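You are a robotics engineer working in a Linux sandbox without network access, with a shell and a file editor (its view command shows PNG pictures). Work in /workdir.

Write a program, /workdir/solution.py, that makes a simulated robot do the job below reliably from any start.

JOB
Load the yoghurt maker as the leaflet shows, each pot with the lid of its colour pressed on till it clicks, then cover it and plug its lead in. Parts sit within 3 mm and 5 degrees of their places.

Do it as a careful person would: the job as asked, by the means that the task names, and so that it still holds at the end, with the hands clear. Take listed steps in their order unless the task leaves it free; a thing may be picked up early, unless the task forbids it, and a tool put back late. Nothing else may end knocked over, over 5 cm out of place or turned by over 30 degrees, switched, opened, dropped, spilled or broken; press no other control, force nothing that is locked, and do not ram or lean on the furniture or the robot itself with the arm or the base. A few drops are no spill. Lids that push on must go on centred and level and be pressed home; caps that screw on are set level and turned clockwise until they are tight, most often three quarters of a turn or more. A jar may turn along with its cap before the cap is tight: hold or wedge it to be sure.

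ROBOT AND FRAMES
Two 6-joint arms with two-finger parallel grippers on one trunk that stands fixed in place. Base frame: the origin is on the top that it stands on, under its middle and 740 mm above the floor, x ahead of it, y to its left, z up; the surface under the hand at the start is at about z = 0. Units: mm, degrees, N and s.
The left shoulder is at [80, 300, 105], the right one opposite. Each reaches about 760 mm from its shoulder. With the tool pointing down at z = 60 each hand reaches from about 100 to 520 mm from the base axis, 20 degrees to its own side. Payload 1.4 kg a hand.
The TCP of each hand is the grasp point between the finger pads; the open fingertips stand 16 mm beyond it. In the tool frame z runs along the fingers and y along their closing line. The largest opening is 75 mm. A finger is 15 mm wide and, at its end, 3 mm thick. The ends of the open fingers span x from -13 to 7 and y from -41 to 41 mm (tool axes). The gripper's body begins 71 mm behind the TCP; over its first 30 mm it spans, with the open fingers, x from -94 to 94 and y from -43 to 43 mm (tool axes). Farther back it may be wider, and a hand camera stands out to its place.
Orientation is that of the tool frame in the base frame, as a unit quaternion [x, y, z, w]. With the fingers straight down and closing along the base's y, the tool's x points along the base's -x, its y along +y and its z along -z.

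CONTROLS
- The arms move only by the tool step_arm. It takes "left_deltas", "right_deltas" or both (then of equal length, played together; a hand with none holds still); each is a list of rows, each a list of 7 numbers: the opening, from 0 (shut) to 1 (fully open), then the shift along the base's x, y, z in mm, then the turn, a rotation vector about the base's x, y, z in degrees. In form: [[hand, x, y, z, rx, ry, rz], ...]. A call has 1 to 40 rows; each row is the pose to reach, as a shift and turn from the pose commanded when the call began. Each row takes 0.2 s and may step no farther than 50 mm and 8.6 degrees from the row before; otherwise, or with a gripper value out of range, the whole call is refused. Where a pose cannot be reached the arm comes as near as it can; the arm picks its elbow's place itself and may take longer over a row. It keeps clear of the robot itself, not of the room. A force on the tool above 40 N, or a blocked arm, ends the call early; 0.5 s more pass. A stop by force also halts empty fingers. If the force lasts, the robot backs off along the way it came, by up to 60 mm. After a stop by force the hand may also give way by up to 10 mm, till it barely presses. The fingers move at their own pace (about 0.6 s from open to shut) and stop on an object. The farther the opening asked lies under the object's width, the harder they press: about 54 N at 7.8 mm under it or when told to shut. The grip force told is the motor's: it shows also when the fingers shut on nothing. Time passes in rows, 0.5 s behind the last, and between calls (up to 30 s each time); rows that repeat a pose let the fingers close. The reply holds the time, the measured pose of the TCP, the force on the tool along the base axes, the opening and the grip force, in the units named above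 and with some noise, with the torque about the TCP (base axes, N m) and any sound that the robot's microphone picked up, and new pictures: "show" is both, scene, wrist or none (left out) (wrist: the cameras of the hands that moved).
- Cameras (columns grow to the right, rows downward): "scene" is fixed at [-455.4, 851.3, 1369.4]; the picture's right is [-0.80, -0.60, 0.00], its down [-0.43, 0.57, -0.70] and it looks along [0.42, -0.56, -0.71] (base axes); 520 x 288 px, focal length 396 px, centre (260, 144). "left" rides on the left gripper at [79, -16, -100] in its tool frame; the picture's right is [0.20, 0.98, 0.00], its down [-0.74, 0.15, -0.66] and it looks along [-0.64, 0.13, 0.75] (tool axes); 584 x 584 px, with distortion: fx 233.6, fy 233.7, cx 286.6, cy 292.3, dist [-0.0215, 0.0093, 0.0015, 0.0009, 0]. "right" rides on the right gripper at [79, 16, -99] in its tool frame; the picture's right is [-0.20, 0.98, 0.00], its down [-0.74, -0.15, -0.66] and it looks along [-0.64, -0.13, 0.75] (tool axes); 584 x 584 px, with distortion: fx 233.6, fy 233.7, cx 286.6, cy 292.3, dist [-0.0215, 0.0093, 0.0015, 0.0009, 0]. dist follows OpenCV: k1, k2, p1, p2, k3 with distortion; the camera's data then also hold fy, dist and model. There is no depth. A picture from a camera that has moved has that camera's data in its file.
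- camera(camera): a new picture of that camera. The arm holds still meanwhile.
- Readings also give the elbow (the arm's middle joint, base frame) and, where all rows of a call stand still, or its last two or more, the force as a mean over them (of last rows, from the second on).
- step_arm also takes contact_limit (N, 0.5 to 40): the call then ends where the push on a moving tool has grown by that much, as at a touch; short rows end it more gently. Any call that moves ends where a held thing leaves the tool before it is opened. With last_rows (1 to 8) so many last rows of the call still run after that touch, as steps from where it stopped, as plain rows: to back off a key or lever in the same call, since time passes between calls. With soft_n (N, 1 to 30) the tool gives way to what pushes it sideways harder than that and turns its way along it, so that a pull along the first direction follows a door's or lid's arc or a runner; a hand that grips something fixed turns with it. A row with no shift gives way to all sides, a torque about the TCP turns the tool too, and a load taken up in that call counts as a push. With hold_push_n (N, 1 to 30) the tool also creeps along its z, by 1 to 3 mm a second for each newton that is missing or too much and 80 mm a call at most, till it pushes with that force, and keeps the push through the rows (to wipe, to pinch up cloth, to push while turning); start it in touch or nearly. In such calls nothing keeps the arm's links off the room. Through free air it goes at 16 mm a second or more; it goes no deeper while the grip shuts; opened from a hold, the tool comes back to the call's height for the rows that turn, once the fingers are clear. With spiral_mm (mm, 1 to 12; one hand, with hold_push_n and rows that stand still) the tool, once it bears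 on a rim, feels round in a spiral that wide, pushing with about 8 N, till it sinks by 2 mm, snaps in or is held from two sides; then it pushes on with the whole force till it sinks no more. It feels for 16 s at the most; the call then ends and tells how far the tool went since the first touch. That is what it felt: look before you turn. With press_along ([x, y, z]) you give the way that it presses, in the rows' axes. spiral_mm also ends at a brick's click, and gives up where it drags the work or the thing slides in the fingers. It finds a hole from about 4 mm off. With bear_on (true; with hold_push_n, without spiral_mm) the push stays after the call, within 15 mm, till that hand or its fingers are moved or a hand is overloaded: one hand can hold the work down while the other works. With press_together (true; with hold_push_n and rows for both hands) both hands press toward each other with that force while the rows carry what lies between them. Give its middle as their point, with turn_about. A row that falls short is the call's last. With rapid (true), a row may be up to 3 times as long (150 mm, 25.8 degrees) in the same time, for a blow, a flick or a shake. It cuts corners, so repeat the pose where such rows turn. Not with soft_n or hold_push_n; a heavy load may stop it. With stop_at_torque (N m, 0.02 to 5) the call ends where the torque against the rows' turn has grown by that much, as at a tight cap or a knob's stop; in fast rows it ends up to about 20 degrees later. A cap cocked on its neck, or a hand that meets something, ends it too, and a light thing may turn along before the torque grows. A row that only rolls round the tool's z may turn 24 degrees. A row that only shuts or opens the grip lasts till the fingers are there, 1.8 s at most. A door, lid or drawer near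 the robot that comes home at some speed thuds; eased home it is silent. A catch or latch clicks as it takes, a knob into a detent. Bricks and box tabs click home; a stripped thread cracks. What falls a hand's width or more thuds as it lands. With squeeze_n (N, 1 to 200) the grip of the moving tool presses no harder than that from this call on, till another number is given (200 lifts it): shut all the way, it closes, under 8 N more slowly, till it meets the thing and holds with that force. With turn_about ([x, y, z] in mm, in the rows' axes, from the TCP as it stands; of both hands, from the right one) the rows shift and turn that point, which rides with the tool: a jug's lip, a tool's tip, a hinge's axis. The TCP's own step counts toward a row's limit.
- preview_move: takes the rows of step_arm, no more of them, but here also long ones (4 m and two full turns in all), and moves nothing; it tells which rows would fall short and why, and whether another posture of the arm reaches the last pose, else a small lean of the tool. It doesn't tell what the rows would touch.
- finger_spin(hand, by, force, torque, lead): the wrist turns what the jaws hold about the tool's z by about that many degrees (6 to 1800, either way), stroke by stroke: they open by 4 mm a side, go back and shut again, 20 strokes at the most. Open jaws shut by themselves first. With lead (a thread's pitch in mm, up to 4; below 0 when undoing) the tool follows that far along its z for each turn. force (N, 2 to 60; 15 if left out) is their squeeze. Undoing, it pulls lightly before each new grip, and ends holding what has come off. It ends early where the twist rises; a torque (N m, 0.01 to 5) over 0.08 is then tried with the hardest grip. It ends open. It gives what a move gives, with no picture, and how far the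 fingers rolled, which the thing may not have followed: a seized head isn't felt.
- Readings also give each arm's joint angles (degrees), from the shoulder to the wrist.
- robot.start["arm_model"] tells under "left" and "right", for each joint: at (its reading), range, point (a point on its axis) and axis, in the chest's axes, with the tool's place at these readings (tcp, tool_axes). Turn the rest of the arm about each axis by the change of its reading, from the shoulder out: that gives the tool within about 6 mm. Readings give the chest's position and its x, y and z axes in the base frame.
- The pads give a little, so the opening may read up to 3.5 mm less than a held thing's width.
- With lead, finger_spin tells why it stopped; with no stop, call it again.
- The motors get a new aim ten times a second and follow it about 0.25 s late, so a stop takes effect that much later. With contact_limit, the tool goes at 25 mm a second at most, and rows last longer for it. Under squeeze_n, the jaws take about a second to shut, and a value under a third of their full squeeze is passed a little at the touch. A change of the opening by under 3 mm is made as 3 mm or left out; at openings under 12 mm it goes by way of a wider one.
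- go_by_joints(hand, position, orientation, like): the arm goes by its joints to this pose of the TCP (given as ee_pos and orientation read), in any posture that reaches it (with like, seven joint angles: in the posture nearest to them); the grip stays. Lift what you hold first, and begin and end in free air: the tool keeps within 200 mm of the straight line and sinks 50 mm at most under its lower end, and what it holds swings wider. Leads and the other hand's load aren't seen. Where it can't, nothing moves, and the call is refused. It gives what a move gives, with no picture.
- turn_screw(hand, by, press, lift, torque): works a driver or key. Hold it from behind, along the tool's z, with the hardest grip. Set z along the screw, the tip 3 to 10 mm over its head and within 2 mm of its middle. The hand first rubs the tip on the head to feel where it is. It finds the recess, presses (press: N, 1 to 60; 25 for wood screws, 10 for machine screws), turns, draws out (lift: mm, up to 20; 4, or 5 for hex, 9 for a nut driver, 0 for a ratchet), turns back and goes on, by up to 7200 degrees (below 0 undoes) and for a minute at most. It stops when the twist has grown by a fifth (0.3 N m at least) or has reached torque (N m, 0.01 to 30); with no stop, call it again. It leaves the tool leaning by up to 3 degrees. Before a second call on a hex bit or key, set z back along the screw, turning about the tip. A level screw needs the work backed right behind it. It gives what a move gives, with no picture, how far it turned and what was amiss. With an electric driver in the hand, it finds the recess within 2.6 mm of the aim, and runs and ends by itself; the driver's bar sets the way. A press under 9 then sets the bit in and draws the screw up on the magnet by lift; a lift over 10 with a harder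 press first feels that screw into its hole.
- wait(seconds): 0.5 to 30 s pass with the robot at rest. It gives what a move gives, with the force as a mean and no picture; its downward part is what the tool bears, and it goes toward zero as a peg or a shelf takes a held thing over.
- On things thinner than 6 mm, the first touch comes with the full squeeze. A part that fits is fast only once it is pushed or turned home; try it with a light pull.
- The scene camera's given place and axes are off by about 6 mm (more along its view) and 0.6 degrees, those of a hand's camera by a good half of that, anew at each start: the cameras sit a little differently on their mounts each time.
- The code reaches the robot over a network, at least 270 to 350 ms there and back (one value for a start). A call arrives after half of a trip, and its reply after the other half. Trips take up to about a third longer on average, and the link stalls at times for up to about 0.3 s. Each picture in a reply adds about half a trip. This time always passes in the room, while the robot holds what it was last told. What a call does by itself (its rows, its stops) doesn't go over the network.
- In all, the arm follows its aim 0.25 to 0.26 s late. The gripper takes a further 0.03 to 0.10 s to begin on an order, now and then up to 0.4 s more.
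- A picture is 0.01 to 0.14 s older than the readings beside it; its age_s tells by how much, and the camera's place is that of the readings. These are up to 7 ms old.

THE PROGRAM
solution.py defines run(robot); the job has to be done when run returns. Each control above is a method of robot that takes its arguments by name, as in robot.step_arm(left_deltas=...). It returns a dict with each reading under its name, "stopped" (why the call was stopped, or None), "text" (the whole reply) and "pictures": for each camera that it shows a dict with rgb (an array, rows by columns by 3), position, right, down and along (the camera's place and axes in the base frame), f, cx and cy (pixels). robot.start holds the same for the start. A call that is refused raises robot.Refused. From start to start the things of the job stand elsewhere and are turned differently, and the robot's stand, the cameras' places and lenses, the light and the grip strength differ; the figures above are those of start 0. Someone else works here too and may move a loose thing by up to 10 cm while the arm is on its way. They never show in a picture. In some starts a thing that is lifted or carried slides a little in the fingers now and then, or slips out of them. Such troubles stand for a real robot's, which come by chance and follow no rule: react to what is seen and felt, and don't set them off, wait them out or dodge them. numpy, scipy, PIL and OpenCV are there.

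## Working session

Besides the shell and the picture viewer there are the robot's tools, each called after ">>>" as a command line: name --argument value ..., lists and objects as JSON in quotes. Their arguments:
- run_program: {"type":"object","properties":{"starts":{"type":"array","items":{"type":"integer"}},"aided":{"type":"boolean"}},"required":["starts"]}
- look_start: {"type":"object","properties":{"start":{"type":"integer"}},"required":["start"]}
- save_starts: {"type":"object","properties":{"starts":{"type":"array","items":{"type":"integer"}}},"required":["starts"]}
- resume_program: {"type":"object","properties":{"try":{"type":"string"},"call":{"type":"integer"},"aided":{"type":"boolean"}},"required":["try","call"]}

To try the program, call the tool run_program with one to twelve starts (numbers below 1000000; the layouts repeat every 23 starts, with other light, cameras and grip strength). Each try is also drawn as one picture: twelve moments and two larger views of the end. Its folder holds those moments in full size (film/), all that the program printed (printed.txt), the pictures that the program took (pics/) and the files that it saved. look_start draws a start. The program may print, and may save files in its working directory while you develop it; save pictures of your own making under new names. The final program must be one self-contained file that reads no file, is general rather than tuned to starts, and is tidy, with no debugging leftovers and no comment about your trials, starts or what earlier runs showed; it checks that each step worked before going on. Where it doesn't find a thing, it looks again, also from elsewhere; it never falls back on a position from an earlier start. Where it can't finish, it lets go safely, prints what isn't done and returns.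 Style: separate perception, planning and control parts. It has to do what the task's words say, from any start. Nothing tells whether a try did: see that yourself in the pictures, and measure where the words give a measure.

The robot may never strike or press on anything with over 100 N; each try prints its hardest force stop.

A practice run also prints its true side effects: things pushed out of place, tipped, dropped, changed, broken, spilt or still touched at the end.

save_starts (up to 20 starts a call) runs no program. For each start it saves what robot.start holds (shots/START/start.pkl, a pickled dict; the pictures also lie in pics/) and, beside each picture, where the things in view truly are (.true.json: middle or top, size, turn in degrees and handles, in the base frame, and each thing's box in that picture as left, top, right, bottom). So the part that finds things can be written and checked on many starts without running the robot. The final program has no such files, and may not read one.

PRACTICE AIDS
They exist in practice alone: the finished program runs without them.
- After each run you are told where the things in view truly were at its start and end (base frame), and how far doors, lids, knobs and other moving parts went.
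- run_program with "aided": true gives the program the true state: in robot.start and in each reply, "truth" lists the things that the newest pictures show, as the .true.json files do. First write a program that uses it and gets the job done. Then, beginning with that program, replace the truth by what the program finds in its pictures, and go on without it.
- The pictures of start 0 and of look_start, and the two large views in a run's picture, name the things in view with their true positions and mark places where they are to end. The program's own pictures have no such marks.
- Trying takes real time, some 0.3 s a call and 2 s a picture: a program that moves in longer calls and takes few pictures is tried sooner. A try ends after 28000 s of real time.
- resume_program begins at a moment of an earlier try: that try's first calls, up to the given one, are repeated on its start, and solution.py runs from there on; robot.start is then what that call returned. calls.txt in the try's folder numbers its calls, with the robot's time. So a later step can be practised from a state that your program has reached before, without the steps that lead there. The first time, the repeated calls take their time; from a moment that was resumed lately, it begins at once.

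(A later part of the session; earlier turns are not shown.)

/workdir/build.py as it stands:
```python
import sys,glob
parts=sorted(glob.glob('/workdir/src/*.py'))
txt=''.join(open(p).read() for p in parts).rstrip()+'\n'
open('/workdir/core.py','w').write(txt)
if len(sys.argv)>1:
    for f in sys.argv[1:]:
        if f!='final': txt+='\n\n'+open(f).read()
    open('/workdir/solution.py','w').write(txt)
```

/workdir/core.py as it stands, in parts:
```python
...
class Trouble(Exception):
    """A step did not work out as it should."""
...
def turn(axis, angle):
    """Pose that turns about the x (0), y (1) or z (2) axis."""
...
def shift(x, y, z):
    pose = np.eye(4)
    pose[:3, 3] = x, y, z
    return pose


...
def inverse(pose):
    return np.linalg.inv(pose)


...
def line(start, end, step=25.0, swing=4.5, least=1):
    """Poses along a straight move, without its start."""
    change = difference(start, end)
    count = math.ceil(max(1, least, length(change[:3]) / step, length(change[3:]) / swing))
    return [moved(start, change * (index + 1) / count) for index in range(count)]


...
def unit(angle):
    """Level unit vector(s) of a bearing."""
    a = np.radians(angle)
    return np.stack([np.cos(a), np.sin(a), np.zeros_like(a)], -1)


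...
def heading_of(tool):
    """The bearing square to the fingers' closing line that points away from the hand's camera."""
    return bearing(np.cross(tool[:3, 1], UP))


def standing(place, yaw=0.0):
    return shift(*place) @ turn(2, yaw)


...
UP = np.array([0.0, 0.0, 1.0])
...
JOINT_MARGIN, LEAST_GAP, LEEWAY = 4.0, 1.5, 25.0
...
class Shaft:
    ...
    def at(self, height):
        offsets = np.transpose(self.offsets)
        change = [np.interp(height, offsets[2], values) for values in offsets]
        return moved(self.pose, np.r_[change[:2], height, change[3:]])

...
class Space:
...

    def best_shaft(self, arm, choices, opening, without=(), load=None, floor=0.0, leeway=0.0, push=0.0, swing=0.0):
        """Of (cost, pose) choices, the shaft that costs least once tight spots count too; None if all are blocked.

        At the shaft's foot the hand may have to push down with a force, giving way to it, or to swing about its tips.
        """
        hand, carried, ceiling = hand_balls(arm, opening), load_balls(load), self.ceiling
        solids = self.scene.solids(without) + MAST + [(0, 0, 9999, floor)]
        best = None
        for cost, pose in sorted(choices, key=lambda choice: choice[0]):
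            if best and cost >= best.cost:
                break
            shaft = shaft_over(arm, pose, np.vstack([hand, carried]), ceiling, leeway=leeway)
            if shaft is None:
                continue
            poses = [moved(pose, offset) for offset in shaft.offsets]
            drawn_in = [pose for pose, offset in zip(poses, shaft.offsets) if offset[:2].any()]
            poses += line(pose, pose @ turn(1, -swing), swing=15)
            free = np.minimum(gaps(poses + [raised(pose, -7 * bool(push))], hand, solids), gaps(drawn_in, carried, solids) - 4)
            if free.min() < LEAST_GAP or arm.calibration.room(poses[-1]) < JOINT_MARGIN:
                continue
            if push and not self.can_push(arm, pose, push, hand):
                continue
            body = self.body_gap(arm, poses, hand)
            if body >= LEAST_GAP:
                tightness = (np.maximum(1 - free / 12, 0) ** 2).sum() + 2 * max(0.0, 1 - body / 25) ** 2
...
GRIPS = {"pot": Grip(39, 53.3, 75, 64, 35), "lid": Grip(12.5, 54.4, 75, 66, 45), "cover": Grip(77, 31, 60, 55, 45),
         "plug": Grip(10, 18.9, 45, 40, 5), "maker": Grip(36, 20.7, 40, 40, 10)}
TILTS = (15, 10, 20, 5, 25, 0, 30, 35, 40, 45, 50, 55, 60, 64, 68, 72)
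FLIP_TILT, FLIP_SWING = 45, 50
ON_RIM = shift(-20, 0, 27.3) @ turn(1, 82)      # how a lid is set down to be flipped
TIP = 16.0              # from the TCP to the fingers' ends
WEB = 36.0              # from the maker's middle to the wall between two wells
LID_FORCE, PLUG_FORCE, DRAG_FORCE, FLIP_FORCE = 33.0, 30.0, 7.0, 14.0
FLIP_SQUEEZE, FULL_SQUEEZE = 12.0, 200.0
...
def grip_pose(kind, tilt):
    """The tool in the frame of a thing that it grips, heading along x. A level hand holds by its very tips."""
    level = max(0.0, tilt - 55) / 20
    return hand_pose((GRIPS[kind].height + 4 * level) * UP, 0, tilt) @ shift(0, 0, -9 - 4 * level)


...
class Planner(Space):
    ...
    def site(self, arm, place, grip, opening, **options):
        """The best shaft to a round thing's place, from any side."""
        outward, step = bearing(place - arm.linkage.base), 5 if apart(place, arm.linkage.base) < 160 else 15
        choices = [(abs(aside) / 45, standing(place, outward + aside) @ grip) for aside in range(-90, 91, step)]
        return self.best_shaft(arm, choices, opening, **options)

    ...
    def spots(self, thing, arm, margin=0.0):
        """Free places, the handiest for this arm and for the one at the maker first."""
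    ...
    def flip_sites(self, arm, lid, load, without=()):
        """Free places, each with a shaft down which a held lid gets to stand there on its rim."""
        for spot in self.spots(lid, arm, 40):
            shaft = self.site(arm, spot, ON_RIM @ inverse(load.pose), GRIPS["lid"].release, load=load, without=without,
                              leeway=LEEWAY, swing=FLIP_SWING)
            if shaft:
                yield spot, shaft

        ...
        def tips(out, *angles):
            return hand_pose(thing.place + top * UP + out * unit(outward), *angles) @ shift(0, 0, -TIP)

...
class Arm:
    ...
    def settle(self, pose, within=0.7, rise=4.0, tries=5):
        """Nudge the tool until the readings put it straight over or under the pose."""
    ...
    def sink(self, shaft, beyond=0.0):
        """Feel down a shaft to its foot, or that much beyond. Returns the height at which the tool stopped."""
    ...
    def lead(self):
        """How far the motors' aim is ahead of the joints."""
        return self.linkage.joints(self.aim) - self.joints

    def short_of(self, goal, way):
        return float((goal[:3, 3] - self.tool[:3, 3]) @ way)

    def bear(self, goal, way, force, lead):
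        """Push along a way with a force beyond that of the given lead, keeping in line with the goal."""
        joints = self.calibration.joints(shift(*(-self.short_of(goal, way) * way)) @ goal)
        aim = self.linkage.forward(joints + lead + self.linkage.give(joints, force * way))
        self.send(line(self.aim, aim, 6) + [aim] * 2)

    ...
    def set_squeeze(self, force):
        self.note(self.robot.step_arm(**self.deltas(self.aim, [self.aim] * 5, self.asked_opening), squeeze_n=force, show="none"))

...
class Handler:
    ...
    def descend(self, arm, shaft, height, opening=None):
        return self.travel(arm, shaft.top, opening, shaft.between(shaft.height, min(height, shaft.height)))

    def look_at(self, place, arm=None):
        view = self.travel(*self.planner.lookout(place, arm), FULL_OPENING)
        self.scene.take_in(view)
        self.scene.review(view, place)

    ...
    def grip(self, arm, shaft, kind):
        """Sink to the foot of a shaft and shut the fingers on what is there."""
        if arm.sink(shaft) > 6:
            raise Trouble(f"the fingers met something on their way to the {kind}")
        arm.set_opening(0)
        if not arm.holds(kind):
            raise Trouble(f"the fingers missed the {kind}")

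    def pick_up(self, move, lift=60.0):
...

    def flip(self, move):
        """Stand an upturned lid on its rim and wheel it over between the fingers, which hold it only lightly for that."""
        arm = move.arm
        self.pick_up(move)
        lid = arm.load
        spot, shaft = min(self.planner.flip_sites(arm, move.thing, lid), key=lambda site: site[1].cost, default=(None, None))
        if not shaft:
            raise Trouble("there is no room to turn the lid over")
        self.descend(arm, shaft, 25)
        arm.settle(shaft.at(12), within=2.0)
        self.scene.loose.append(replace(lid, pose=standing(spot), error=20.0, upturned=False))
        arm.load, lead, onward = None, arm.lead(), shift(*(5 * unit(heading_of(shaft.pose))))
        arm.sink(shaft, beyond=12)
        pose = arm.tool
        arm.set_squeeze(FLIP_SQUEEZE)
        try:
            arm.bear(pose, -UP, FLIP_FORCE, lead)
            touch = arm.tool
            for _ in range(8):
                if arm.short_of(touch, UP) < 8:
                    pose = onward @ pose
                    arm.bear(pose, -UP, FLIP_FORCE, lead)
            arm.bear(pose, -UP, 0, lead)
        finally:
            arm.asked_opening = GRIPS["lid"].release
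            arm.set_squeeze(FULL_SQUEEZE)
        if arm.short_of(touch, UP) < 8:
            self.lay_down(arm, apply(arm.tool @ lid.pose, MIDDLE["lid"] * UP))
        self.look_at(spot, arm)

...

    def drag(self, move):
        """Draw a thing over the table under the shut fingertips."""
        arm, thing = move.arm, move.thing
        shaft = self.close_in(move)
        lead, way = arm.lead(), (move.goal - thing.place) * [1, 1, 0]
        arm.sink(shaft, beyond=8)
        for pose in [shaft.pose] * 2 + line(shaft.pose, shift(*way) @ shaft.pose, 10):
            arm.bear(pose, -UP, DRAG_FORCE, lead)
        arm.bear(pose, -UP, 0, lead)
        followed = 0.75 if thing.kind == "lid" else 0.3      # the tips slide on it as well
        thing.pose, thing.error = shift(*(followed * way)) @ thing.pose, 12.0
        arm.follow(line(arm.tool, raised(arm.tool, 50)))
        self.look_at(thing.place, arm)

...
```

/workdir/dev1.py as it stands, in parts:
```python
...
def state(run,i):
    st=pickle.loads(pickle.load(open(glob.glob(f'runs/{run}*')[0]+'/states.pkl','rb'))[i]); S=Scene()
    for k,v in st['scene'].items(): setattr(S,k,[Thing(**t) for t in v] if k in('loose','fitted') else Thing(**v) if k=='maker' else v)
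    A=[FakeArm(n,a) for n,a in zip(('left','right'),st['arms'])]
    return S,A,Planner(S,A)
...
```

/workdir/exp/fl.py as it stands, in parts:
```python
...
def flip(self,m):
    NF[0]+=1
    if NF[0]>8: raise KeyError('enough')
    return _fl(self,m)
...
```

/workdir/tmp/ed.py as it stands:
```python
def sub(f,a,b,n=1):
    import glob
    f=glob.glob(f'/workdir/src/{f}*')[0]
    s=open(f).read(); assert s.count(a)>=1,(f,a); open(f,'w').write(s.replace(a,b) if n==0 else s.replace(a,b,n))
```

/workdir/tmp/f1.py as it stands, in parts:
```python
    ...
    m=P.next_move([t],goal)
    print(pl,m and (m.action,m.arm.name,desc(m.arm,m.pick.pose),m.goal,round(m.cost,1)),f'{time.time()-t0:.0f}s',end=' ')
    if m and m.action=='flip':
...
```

```bash
cd /workdir && W=190 ./trc 066 308 462 | grep -E "STEP|plan|hollow|squeeze|bear|grip|LAYDOWN|TROUBLE|NOT UP|!|sink|load " | grep -vE "bear (6|9|12|15)\.0|5[23]\.[0-9]$" | head -120
```

```text
308 0s STEP 9 lid_pot ('white', 0) cpu0
308 0s plan 1 flip left white lid [340.4 277.2   0. ] t45/0 [340.4 277.2   0. ] 2.16
309 583s ! right hand : row 22 (row 22: joint 4 at its end (1 is at the shoulder); short by 11.0 mm and 4.0 degrees)
311 590s  hollow False
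311 590s plan 1 flip left white lid [343.9 278.8  -0.2] t45/0 [343.9 278.8  -0.2] 2.11
313 595s  hollow False
321 606s  sink -0.01 off [0.5 1. ] F [0.1 0.2 1.3]
325 612s  load [ 0.3  0.  12.1] pitch 43.31 lean 1.97 [343.8 277.6  58.8] 0.79/30 0.95/36 w 54.0 ([332., 275.,  57.]), 1)
332 630s  sink 3.26 off [-1.1 -1. ] F [3.2 1.5 6.7]
333 631s  squeeze 12.0 54.4 12.9
334 634s   bear 14.0 [ 0.5  0.5 -3.5  0.6 -0.1  0.2] [ 2.3  1.1 13.6] False
334 634s     grip 54.4 12.6
335 635s   bear 14.0 [-1.  -1.1 -4.6  1.1  0.6  0.3] [ 0.7  0.6 12.8] False
335 635s     grip 54.4 12.9
336 637s   bear 14.0 [-3.4 -2.4 -5.2  0.9  1.9  0.8] [-0.3 -0.8 11.8] False
336 637s     grip 54.4 12.8
337 638s   bear 14.0 [-4.9 -2.8 -5.6  0.5  2.   1. ] [-3.6 -1.6  9.9] False
337 638s     grip 54.4 12.8
338 640s   bear 14.0 [  6.8   3.  -20.1   2.5  -2.8  -0.8] [ 3.5  2.2 11.9] False
338 640s     grip 54.4 13.2
339 642s   bear 0 [  0.3   0.1 -18.8   0.9   0.3   0.3] [ 2.1 -0.9  8.9] False
339 642s     grip 54.4 12.6
340 644s  squeeze 200.0 66.2 0.1
342 651s  hollow False
342 651s NOT UPTURNED? [223.3 157.9   1.8]
342 651s plan 1 fit right white lid [223.3 157.9   1.8] t20/0 [ 368.7 -296.9   76.8] 3.74
346 674s  hollow True
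346 674s plan 1 flip right white lid [222.2 158.7   5.6] t45/0 [222.2 158.7   5.6] 1.83
349 681s  hollow True
360 696s  sink -0.34 off [ 0.3 -0.5] F [0.2 0.2 2. ]
364 701s  load [ 0.4  0.1 12.2] pitch 44.6 lean 2.58 [225.3 163.4  64.5] 0.79/30 0.82/32 w 54.0 ([216., 160.,  57.]), 178)
373 726s  sink 1.57 off [0.1 0.6] F [-3.9 -4.5  9. ]
374 728s  squeeze 12.0 54.4 12.0
375 730s   bear 14.0 [-0.5 -0.5 -3.2  0.7  0.1 -0.4] [-0.9 -1.6 14.8] False
375 730s     grip 54.4 11.8
376 732s   bear 14.0 [ 0.1  0.6 -6.2  1.5  0.3 -1.1] [-0.8 -0.2 12.9] False
376 732s     grip 54.0 11.3
377 733s   bear 14.0 [ 1.4  2.3 -7.3  1.7  0.3 -1. ] [ 3.   3.  12.3] False
377 733s     grip 54.0 11.3
378 734s   bear 14.0 [ 2.   3.6 -7.8  2.2 -0.2 -1.1] [ 1.5  2.5 11.1] False
378 734s     grip 54.4 11.6
379 736s   bear 14.0 [ -0.    1.4 -10.6   1.3   0.6  -1. ] [ 0.3  1.2 10.9] False
379 736s     grip 54.4 12.5
380 737s   bear 14.0 [ -3.8  -3.4 -20.2  -0.8   1.6  -0.5] [-0.3  0.5  9.7] False
380 737s     grip 54.0 11.1
381 739s   bear 0 [ -0.8  -1.6 -18.4  -0.1   0.5  -0.8] [-1.2 -4.2 10.8] False
381 739s     grip 54.0 10.8
382 741s  squeeze 200.0 65.5 0.0
385 751s  hollow False
385 751s plan 1 fit right white lid [ 238.  -500.1   -1.7] t15/0 [ 368.7 -296.9   76.8] 3.11
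387 757s  hollow False
387 757s plan 1 fit right white lid [ 237.6 -501.    -0.1] t15/0 [ 368.7 -296.9   76.8] 3.11
390 764s  hollow False
396 772s  sink -0.57 off [0.7 0.1] F [-1.   0.6  1.2]
400 778s  load [ 0.4  0.1 11.7] pitch 14.48 lean 1.96 [ 246.6 -499.7   55.9] 1.00/36 1.00/36 w 54.0 ([ 232., -499.,   54.]), 1)
402 784s  load [ 0.3  0.2 12. ] pitch 14.62 lean 1.34 [ 375.2 -295.2  117.2] 0.97/35 0.97/35 w 54.0 ([ 362., -296.,  117.]), 1)
404 787s  load [ 0.5  0.2 11.7] pitch 14.29 lean 1.02 [ 373.6 -297.3  106.7] 0.94/34 0.94/34 w 54.0 ([ 360., -298.,  106.]), 1)
407 791s  load [ 0.1  0.1 12. ] pitch 14.39 lean 0.3 [ 368.6 -298.9   94.7] 0.97/35 0.97/35 w 54.0 ([ 355., -300.,   95.]), 0)
414 800s  sink 0.93 off [0.6 0.8] F [ 0.  -0.5  6.7]
418 806s ! heard: snap
419 807s   bear 0 [ 0.3 -0.2  0.   0.2 -0.2 -0.4] [-0.5  0.5  6.3] True
423 813s STEP 10 lid_pot ('purple', 2) cpu18
423 813s plan 3 flip left purple lid [ 150.3 -156.9    0. ] t45/-30 [ 150.3 -156.9    0. ] 2.5
426 830s  hollow False
426 830s plan 1 flip left purple lid [ 148.2 -160.8    4.3] t45/-30 [ 148.2 -160.8    4.3] 2.5
428 835s  hollow False
433 842s  sink -0.03 off [0.9 0.2] F [-0.7  1.3 -0.1]
437 847s  load [ 0.7  0.  12.2] pitch 42.44 lean 2.74 [ 149.  -161.4   64.2] 1.00/38 1.00/38 w 54.4 ([ 138., -161.,   57.]), 1)
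444 866s  sink 3.36 off [-0.5 -0.2] F [2.4 0.7 5.2]
445 868s  squeeze 12.0 54.8 12.0
446 870s   bear 14.0 [ 1.5  3.7 -7.3  1.2 -1.1 -0.7] [ 3.9  0.4 12. ] False
446 870s     grip 54.4 9.5
447 872s   bear 14.0 [ -1.    2.3 -11.5   1.1  -0.1  -0.2] [ 1.1 -0.2 12.3] False
447 872s     grip 54.4 10.1
448 873s   bear 14.0 [ -0.9   1.9 -16.1   1.    0.1  -0.2] [-1.4  0.   9.9] False
448 873s     grip 54.4 11.0
449 875s ! stopped in row 5 (left hand): the held thing left the tool; the commanded pose is now the measured one
450 877s  squeeze 200.0 66.2 0.0
450 877s TROUBLE lid_pot the left arm was stopped
452 881s plan 3 flip right purple lid [125.8 -44.3   0. ] t45/31 [125.8 -44.3   0. ] 2.5
453 886s ! left hand : row 1 (row 1: joint 4 at its end (1 is at the shoulder); short by 18.0 mm and 1.0 degrees)
454 887s ! left hand : row 1 (row 1: joint 4 at its end (1 is at the shoulder); short by 25.0 mm and 0.0 degrees)
455 888s ! left hand : row 1 (row 1: joint 4 at its end (1 is at the shoulder); short by 25.0 mm and 1.0 degrees)
456 889s ! left hand : row 1 (row 1: joint 4 at its end (1 is at the shoulder); short by 32.0 mm and 3.0 degrees)
456 889s TROUBLE lid_pot the left hand does not get to where it should
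458 892s plan 3 flip left purple lid [125.8 -44.3   0. ] t45/-31 [125.8 -44.3   0. ] 2.78
460 904s  hollow False
460 904s plan 1 fit right purple lid [123.8 -47.6   2.3] t15/0 [ 305.7 -263.4   76.3] 7.01
460 904s plan 3 flip right purple lid [ 83.7 138.7   0. ] t45/30 [ 83.7 138.7   0. ] 2.62
```

```bash
cd /workdir && cat > tmp/e.py <<'EOF'
from ed import sub
sub('75','''        pose = arm.tool
        arm.set_squeeze(FLIP_SQUEEZE)
        try:
            arm.bear(pose, -UP, FLIP_FORCE, lead)
            touch = arm.tool
            for _ in range(8):
                if arm.short_of(touch, UP) < 8:
                    pose = onward @ pose
                    arm.bear(pose, -UP, FLIP_FORCE, lead)
''','''        touch = pose = arm.tool
        arm.set_squeeze(FLIP_SQUEEZE)
        try:
            for force in np.minimum(np.arange(3.0, 20.0, 1.5), FLIP_FORCE):
                if arm.short_of(touch, UP) < 12:
                    pose = onward @ pose
                    arm.bear(pose, -UP, force, lead)
''')
sub('75','''        if arm.short_of(touch, UP) < 8:
            self.lay_down''','''        if arm.short_of(touch, UP) < 9:
            self.lay_down''')
sub('65','shift(-20, 0, 27.3) @ turn(1, 82)','shift(-30, 0, 27.3) @ turn(1, 85)')
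EOF
PYTHONPATH=tmp python3 tmp/e.py; grep -n "def is_upturned" -A22 src/*; EXTRA=exp/fl.py ./mk 056_start56 9 14
```

```text
src/40_shapes.py:173:def is_upturned(view, lid):
src/40_shapes.py-174-    """A lid's top is plain, while its hollow side shows a dark corner where the far wall meets the floor."""
src/40_shapes.py-175-    rows = apply(standing(lid.place, bearing(lid.place - view.eye)),
src/40_shapes.py-176-                 [[(x, y, 15.5) for y in range(-6, 7, 2)] for x in range(-9, 18, 2)])
src/40_shapes.py-177-    profile = np.median(view.sample(view.image, view.project(rows)).mean(2), 1)[view.sees(rows).all(1)]
src/40_shapes.py-178-    return len(profile) > 5 and profile.min() < 0.8 * profile.max()
src/40_shapes.py-179-
src/40_shapes.py-180-
src/40_shapes.py-181-def looks_right(view, thing):
src/40_shapes.py-182-    """Whether the picture has the thing's colours where they belong."""
src/40_shapes.py-183-    eye = apply(inverse(thing.pose), view.eye)
src/40_shapes.py-184-    colour = "pale" if thing.colour == "white" else thing.colour
src/40_shapes.py-185-
src/40_shapes.py-186-    def share(name, points):
src/40_shapes.py-187-        return view.share(name, apply(thing.pose, points))
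src/40_shapes.py-188-
src/40_shapes.py-189-    if thing.colour == "white" and eye[2] - MIDDLE[thing.kind] > 3.5 * length(eye[:2]):
src/40_shapes.py-190-        return False    # from straight above, any pot looks like a white lid
src/40_shapes.py-191-    on_table = not share("table", front(39, (0,), eye)) < 0.35
src/40_shapes.py-192-    if thing.kind == "pot":
src/40_shapes.py-193-        label = front(27, (28, 34, 40), eye)
src/40_shapes.py-194-        if thing.colour == "white":
src/40_shapes.py-195-            labelled = on_table and share("table", label) < 0.3 and share("yellow", label) + share("purple", label) < 0.1
308 577s STEP 9 lid_pot ('white', 0) cpu90
```

>>> resume_program --try "056_start56" --call 308 --aided true

```text
start 56: the program ran to its end; ended at 1378 s after 385 calls; force stops 0; side effects: none; picture: runs/067_start56/film.png
truly, at the start (base frame, mm): yoghurt maker middle [352.0, -292.0, 26.0], turned -90.0 degrees; plain yoghurt pot middle [152.0, -487.0, 32.0], turned 11.0 degrees; damson yoghurt pot middle [169.0, -310.0, 32.0], turned 91.0 degrees; quince yoghurt pot middle [407.0, -480.0, 32.0], turned 51.0 degrees; damson yoghurt pot middle [491.0, -627.0, 32.0], turned 115.0 degrees; quince yoghurt pot middle [74.0, -573.0, 32.0], turned -100.0 degrees; damson yoghurt pot middle [538.0, -536.0, 32.0], turned -105.0 degrees; quince yoghurt pot middle [548.0, -245.0, 32.0], turned 21.0 degrees; clear cover middle [521.0, 30.0, 42.0], turned -94.0 degrees; white pot lid middle [331.0, 276.0, 8.0], turned -127.0 degrees; purple pot lid middle [73.0, 136.0, 8.0], turned -176.0 degrees; yellow pot lid middle [252.0, -51.0, 8.0], turned -83.0 degrees; purple pot lid middle [115.0, -45.0, 8.0], turned -66.0 degrees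; yellow pot lid middle [267.0, -700.0, 8.0], turned -163.0 degrees; purple pot lid middle [138.0, -158.0, 8.0], turned 68.0 degrees; yellow pot lid middle [345.0, 91.0, 8.0], turned -96.0 degrees
truly, at the end (base frame, mm): yoghurt maker middle [353.0, -293.0, 26.0], turned -90.0 degrees; plain yoghurt pot middle [354.0, -300.0, 56.0], turned 72.0 degrees; damson yoghurt pot middle [417.0, -264.0, 56.0], turned 126.0 degrees; quince yoghurt pot middle [292.0, -336.0, 56.0], turned 86.0 degrees; damson yoghurt pot middle [354.0, -372.0, 56.0], turned 153.0 degrees; quince yoghurt pot middle [355.0, -229.0, 56.0], turned -16.0 degrees; damson yoghurt pot middle [292.0, -264.0, 56.0], turned -72.0 degrees; quince yoghurt pot middle [417.0, -335.0, 56.0], turned 9.0 degrees; clear cover middle [521.0, 30.0, 42.0], turned -94.0 degrees; white pot lid middle [354.0, -300.0, 84.0], turned -169.0 degrees; purple pot lid middle [417.0, -264.0, 84.0], turned 58.0 degrees; yellow pot lid middle [194.0, 10.0, 8.0], turned -127.0 degrees; purple pot lid middle [354.0, -372.0, 84.0], turned 175.0 degrees; yellow pot lid middle [355.0, -229.0, 84.0], turned -104.0 degrees; purple pot lid middle [292.0, -264.0, 84.0], turned 126.0 degrees; yellow pot lid middle [345.0, 91.0, 8.0], turned -96.0 degrees
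654 lid_pot ('yellow', 1) the right arm was stopped
The maker is loaded, covered and plugged in.
calls 693 time 1378.1 cpu 64
```

```bash
cd /workdir && W=130 ./trc 067 308 700 | grep -E "STEP|plan|squeeze|bear|LAYDOWN|TROUBLE|NOT UP|! s" | awk '/squeeze 12/{f=1} /squeeze 200/{f=0} f||!/bear/' | sed -E 's/^([0-9]+) [0-9]+s/\1/; s/ False//' | head -130
```

```text
308 STEP 9 lid_pot ('white', 0) cpu1
308 plan 1 flip left white lid [340.4 277.2   0. ] t45/0 [340.4 277.2   0. ] 2.16
311 plan 1 flip left white lid [343.9 278.8  -0.2] t45/0 [343.9 278.8  -0.2] 2.11
333  squeeze 12.0 54.4 12.9
334   bear 3.0 [-2.2 -0.8 -0.7  0.4  0.8  0.8] [-3.3 -0.7  3.1]
335   bear 4.5 [-1.5 -1.2 -0.8  0.8  0.7  0.6] [-2.6 -1.2  3.8]
336   bear 6.0 [-2.4 -1.3 -1.8  0.8  1.4  1. ] [-3.3 -1.8  4.4]
337   bear 7.5 [-2.7 -1.1 -2.1  0.8  1.2  1. ] [-4.8 -0.8  4.7]
338   bear 9.0 [-3.9 -1.7 -2.4  0.6  1.2  1.1] [-3.3 -2.1  6.9]
339   bear 10.5 [-2.   0.  -4.5  0.9  0.8  0.7] [-2.6 -1.4  7.4]
340   bear 12.0 [  4.5   3.5 -17.5   2.2  -2.4  -0.5] [-1.2 -0.1  8.3]
341   bear 0 [  1.7   3.5 -14.9   1.5  -0.6  -0.3] [ 7.4  0.1 21.4]
342  squeeze 200.0 65.5 0.0
344 plan 1 flip right white lid [229.8 161.1   1.8] t45/0 [229.8 161.1   1.8] 1.83
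348 plan 1 flip right white lid [227.7 164.4   6.7] t45/0 [227.7 164.4   6.7] 1.83
372  squeeze 12.0 54.4 12.1
373   bear 3.0 [ 1.3  1.6 -0.8  1.2  0.5 -0.8] [0.2 3.4 2.5]
374   bear 4.5 [ 1.   1.5 -1.7  1.3  0.4 -1.1] [1.4 1.5 3.2]
375   bear 6.0 [ 1.6  1.6 -2.4  1.4 -0.2 -1.3] [1.8 2.3 5.6]
376   bear 7.5 [ 1.9  1.7 -3.1  1.3 -0.3 -1.3] [2.  2.2 6.6]
377   bear 9.0 [ 1.2  0.7 -5.1  1.  -0.2 -1.4] [1.6 1.8 6.2]
378   bear 10.5 [ -0.9  -0.8 -11.1   0.1   1.   -0.8] [-0.1 -0.4  7.6]
379   bear 12.0 [ -2.5  -2.2 -18.4  -0.9   2.   -0.4] [ 6.9 -0.5 20.3]
380   bear 0 [ -1.1  -0.4 -15.3   0.4   1.   -0.7] [ 0.7 -4.8 17.3]
381  squeeze 200.0 65.5 0.1
383 plan 1 fit right white lid [ 245.2 -494.1   -0.5] t15/0 [ 368.7 -296.9   76.8] 3.11
385 plan 1 fit right white lid [ 245.5 -495.2   -0.1] t15/0 [ 368.7 -296.9   76.8] 3.11
419 STEP 10 lid_pot ('purple', 2) cpu16
419 plan 3 flip left purple lid [ 150.3 -156.9    0. ] t45/-30 [ 150.3 -156.9    0. ] 2.5
422 plan 1 flip left purple lid [ 148.9 -161.1    4.2] t45/-30 [ 148.9 -161.1    4.2] 2.5
441  squeeze 12.0 54.8 12.0
442   bear 3.0 [-0.7 -1.7 -0.   0.2  0.8  0.3] [-2.5 -1.7  1.8]
443   bear 4.5 [-1.2 -2.6 -1.   0.3  1.3  0.6] [-3.6 -2.6  4.2]
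444   bear 6.0 [-1.2 -2.5 -1.8  0.   1.6  0.6] [-2.2 -1.7  6. ]
445   bear 7.5 [-1.8 -2.  -2.3  0.2  1.7  0.4] [-0.4 -0.9  7.2]
446   bear 9.0 [-1.4  0.6 -5.7  1.1  1.3  0.1] [-1.6  1.   8.3]
447   bear 10.5 [ -0.4   2.6 -13.    1.9   0.   -1. ] [-2.7  1.4  9.4]
448   bear 0 [-0.9  0.5 -9.9  0.5  0.9 -0.3] [ 0.   6.8 12.8]
449  squeeze 200.0 66.2 0.0
451 plan 1 flip right purple lid [278.8 223.6  -0.5] t45/0 [278.8 223.6  -0.5] 1.83
455 plan 1 flip right purple lid [276.4 226.5   7.2] t45/0 [276.4 226.5   7.2] 1.83
477  squeeze 12.0 54.8 12.7
478   bear 3.0 [ 2.7  3.   1.   0.7 -0.7 -0.9] [3.2 1.1 3. ] True
479   bear 4.5 [ 2.8  3.5  0.7  0.7 -0.2 -1. ] [2.5 2.9 2.3] True
480   bear 6.0 [ 3.3  3.7  0.   1.5 -0.3 -1.2] [2.9 2.6 3.8] True
481   bear 7.5 [ 2.8  3.7 -1.7  1.2 -0.3 -1.3] [1.9 0.9 6.3] True
482   bear 9.0 [ 2.8  2.  -4.2  0.8 -0.6 -1.4] [2.7 1.1 6.7] True
483   bear 10.5 [ 1.6  2.  -5.9  0.7 -0.5 -1.6] [1.8 1.2 8.8] True
484   bear 12.0 [ -5.2  -1.6 -17.6  -0.7   2.3  -0.4] [-0.6 -0.4  7.3] True
485   bear 0 [ -1.6  -0.  -16.5   0.1   0.3  -1.1] [-3.8 -0.9  7.4] True
486  squeeze 200.0 66.2 0.1
488 plan 1 fit right purple lid [ 106.4 -562.7   -2.5] t15/0 [ 305.7 -263.6   76.6] 3.01
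490 plan 1 fit right purple lid [ 105.  -563.4    0.2] t15/0 [ 305.7 -263.6   76.6] 3.01
527 STEP 11 lid_pot ('purple', 4) cpu30
527 plan 2 fit right purple lid [125.8 -44.3   0. ] t15/0 [ 368.7 -370.6   76.4] 3.64
529 plan 1 fit right purple lid [126.3 -41.3  -0.6] t15/0 [ 368.7 -370.6   76.4] 3.64
563 STEP 12 lid_pot ('purple', 6) cpu40
563 plan 1 fit right purple lid [ 83.9 138.5   0. ] t25/30 [ 430.  -263.1   76.2] 4.86
565 plan 1 fit right purple lid [ 79.7 140.1   3.3] t25/45 [ 430.  -263.1   76.2] 5.1
604 STEP 13 lid_pot ('yellow', 1) cpu49
604 plan 3 flip left yellow lid [265. -47.   0.] t45/0 [265. -47.   0.] 1.83
608 plan 1 flip left yellow lid [266.  -52.    2.1] t45/0 [266.  -52.    2.1] 1.83
630  squeeze 12.0 54.8 12.2
631   bear 3.0 [-0.4 -0.6  0.2  0.2  0.7  0.2] [-3.4  0.6  3.6]
632   bear 4.5 [-1.3 -1.4 -0.7  0.6  0.8  0.3] [-1.7 -0.5  4.1]
633   bear 6.0 [-0.7 -0.9 -1.7  0.4  0.6  0.4] [-1.3  1.1  5.3]
634   bear 7.5 [ 2.1  1.1 -7.2  0.9 -0.2  0.2] [2.  2.3 8. ]
635   bear 9.0 [  3.    3.4 -13.1   1.1  -1.3  -0.8] [-3.4  3.6 13.2]
636   bear 0 [  1.4   3.2 -11.4   0.8  -0.6  -0.7] [ 1.5  3.3 12.1]
637  squeeze 200.0 65.9 0.1
639 plan 1 flip right yellow lid [203.8   4.6   0.4] t45/0 [203.8   4.6   0.4] 1.83
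642 plan 1 flip right yellow lid [203.1  10.2   4.1] t45/0 [203.1  10.2   4.1] 1.83
654 ! stopped in row 3 (right hand): the held thing left the tool; the commanded pose is now the measured one
654 TROUBLE lid_pot the right arm was stopped
656 plan 1 fit right yellow lid [ 281.1 -702.2    0. ] t15/0 [ 368.5 -227.1   76.6] 3.63
659 plan 1 fit right yellow lid [ 283.5 -700.1    2.4] t15/0 [ 368.5 -227.1   76.6] 3.63
```

```bash
cd /workdir && cat > tmp/e.py <<'EOF'
from ed import sub
import re,glob
p=glob.glob('src/75*')[0]; s=open(p).read()
a=s.index('    def flip(self, move):'); b=s.index('    def drag(self, move):')
s=s[:a]+'''    def flip(self, move):
        """Stand an upturned lid on its rim and wheel it over between the fingers, which hold it only lightly for that."""
        arm = move.arm
        self.pick_up(move)
        sites = self.planner.flip_sites(arm, move.thing, arm.load)
        spot, shaft = min(sites, key=lambda site: site[1].cost, default=(None, None))
        if not shaft:
            raise Trouble("there is no room to turn the lid over")
        self.descend(arm, shaft, 25)
        arm.settle(shaft.at(12), within=2.0)
        self.scene.loose.append(replace(arm.load, pose=standing(spot), error=20.0, upturned=False))
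        arm.load, lead, onward = None, arm.lead(), shift(*(5 * unit(heading_of(shaft.pose))))
        arm.sink(shaft, beyond=12)
        touch = pose = arm.tool
        arm.set_squeeze(FLIP_SQUEEZE)
        try:
            for force in np.minimum(np.arange(3.0, 20.0, 1.5), FLIP_FORCE):
                if arm.short_of(touch, UP) < 10:
                    pose = onward @ pose
                    arm.bear(pose, -UP, force, lead)
            arm.bear(pose, -UP, 0, lead)
        finally:
            arm.asked_opening = GRIPS["lid"].release
            arm.set_squeeze(FULL_SQUEEZE)
        self.look_at(spot, arm)

'''+s[b:]
open(p,'w').write(s)
sub('65','''FLIP_TILT, FLIP_SWING = 45, 50
ON_RIM = shift(-30, 0, 27.3) @ turn(1, 85)      # how a lid is set down to be flipped
''','''ON_RIM = shift(-30, 0, 27.3) @ turn(1, 85)      # how a lid is set down to be flipped,
FLIP_STROKE, FLIP_TILT = (55, 0, -8), 45        # the way that the hand then goes, and its lean when it takes the lid
''')
sub('65','''        for spot in self.spots(lid, arm, 40):
            shaft = self.site(arm, spot, ON_RIM @ inverse(load.pose), GRIPS["lid"].release, load=load, without=without,
                              leeway=LEEWAY, swing=FLIP_SWING)
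''','''        grip = ON_RIM @ inverse(load.pose)
        for spot in self.spots(lid, arm, 40):
            shaft = self.site(arm, spot, grip, GRIPS["lid"].release, load=load, without=without, leeway=LEEWAY,
                              stroke=FLIP_STROKE @ grip[:3, :3])
''')
sub('60','leeway=0.0, push=0.0, swing=0.0):','leeway=0.0, push=0.0, stroke=(0, 0, 0)):')
sub('60','giving way to it, or to swing about its tips.','giving way to it, or to make a stroke (tool axes).')
sub('60','line(pose, pose @ turn(1, -swing), swing=15)','line(pose, pose @ shift(*stroke))')
EOF
PYTHONPATH=tmp python3 tmp/e.py; grep -n "def line" -A10 src/20*; sed -i '/lay_down/d' exp/fl.py; cat > tmp/f2.py <<'EOF'
from dev1 import *
for run,step in (('056_start56',15),('056_start56',10),('056_start53',11),('056_start55',10),('056_start59',10),('056_start60',13)):
    try: S,A,P=state(run,step)
    except Exception as e: print(run,e); continue
    t=[t for t in S.loose if t.kind=='lid'][0]; S.loose.remove(t)
    for arm in A:
        t0=time.time(); r=list(P.flip_sites(arm,t,replace(t,pose=inverse(grip_pose('lid',45)))))
        print(run,arm.name,len(r),[round(s.cost,1) for _,s in r],f'{time.time()-t0:.0f}s')
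EOF
./py tmp/f2.py
```

```text
52:def line(start, end, step=25.0, swing=4.5, least=1):
53-    """Poses along a straight move, without its start."""
54-    change = difference(start, end)
55-    count = math.ceil(max(1, least, length(change[:3]) / step, length(change[3:]) / swing))
56-    return [moved(start, change * (index + 1) / count) for index in range(count)]
57-
58-
59-def sweep(centre, start, end, step=30.0, swing=5.5):
60-    """Poses along a move that swings round an upright axis, without its start."""
61-    first, last = bearing(start[:3, 3] - centre), bearing(end[:3, 3] - centre)
62-    local = inverse(standing(centre, first)) @ startTraceback (most recent call last):
  File "/workdir/tmp/f2.py", line 5, in <module>
    t=[t for t in S.loose if t.kind=='lid'][0]; S.loose.remove(t)
      ~~~~~~~~~~~~~~~~~~~~~~~~~~~~~~~~~~~~~^^^
IndexError: list index out of range
```

```bash
cd /workdir && sed -i "s/t=\[t for t in S.loose if t.kind=='lid'\]\[0\]; S.loose.remove(t)/t=Thing('lid','white',standing((200,0,0)))/" tmp/f2.py && ./py tmp/f2.py
```

```text
056_start56 left 12 [np.float64(2.5), np.float64(2.5), np.float64(2.5), np.float64(2.5), np.float64(2.5), np.float64(2.5), np.float64(2.4), np.float64(2.5), np.float64(2.5), np.float64(2.5), np.float64(2.5), np.float64(2.6)] 1s
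056_start56 right 10 [np.float64(4.4), np.float64(2.6), np.float64(2.5), np.float64(4.2), np.float64(2.7), np.float64(2.5), np.float64(2.5), np.float64(2.9), np.float64(2.5), np.float64(2.5)] 1s
056_start56 left 10 [np.float64(2.5), np.float64(2.2), np.float64(2.2), np.float64(2.4), np.float64(2.5), np.float64(2.3), np.float64(2.5), np.float64(2.5), np.float64(2.2), np.float64(2.3)] 1s
056_start56 right 11 [np.float64(2.5), np.float64(2.5), np.float64(2.5), np.float64(2.5), np.float64(2.5), np.float64(2.5), np.float64(2.5), np.float64(2.5), np.float64(3.2), np.float64(2.8), np.float64(2.5)] 1s
056_start53 left 9 [np.float64(2.7), np.float64(2.9), np.float64(2.5), np.float64(4.5), np.float64(2.5), np.float64(2.1), np.float64(2.4), np.float64(2.1), np.float64(2.4)] 1s
056_start53 right 11 [np.float64(2.5), np.float64(2.5), np.float64(2.5), np.float64(2.8), np.float64(3.1), np.float64(3.1), np.float64(2.5), np.float64(2.5), np.float64(2.4), np.float64(2.5), np.float64(2.2)] 1s
056_start55 left 7 [np.float64(2.2), np.float64(3.0), np.float64(2.1), np.float64(2.5), np.float64(2.1), np.float64(2.2), np.float64(2.5)] 1s
056_start55 right 7 [np.float64(2.5), np.float64(3.0), np.float64(2.5), np.float64(2.4), np.float64(3.2), np.float64(2.4), np.float64(2.5)] 0s
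056_start59 list index out of range
056_start60 list index out of range
```

```bash
cd /workdir && ./mk && cp -r src tmp/src_068
```

```text
(no output)
```

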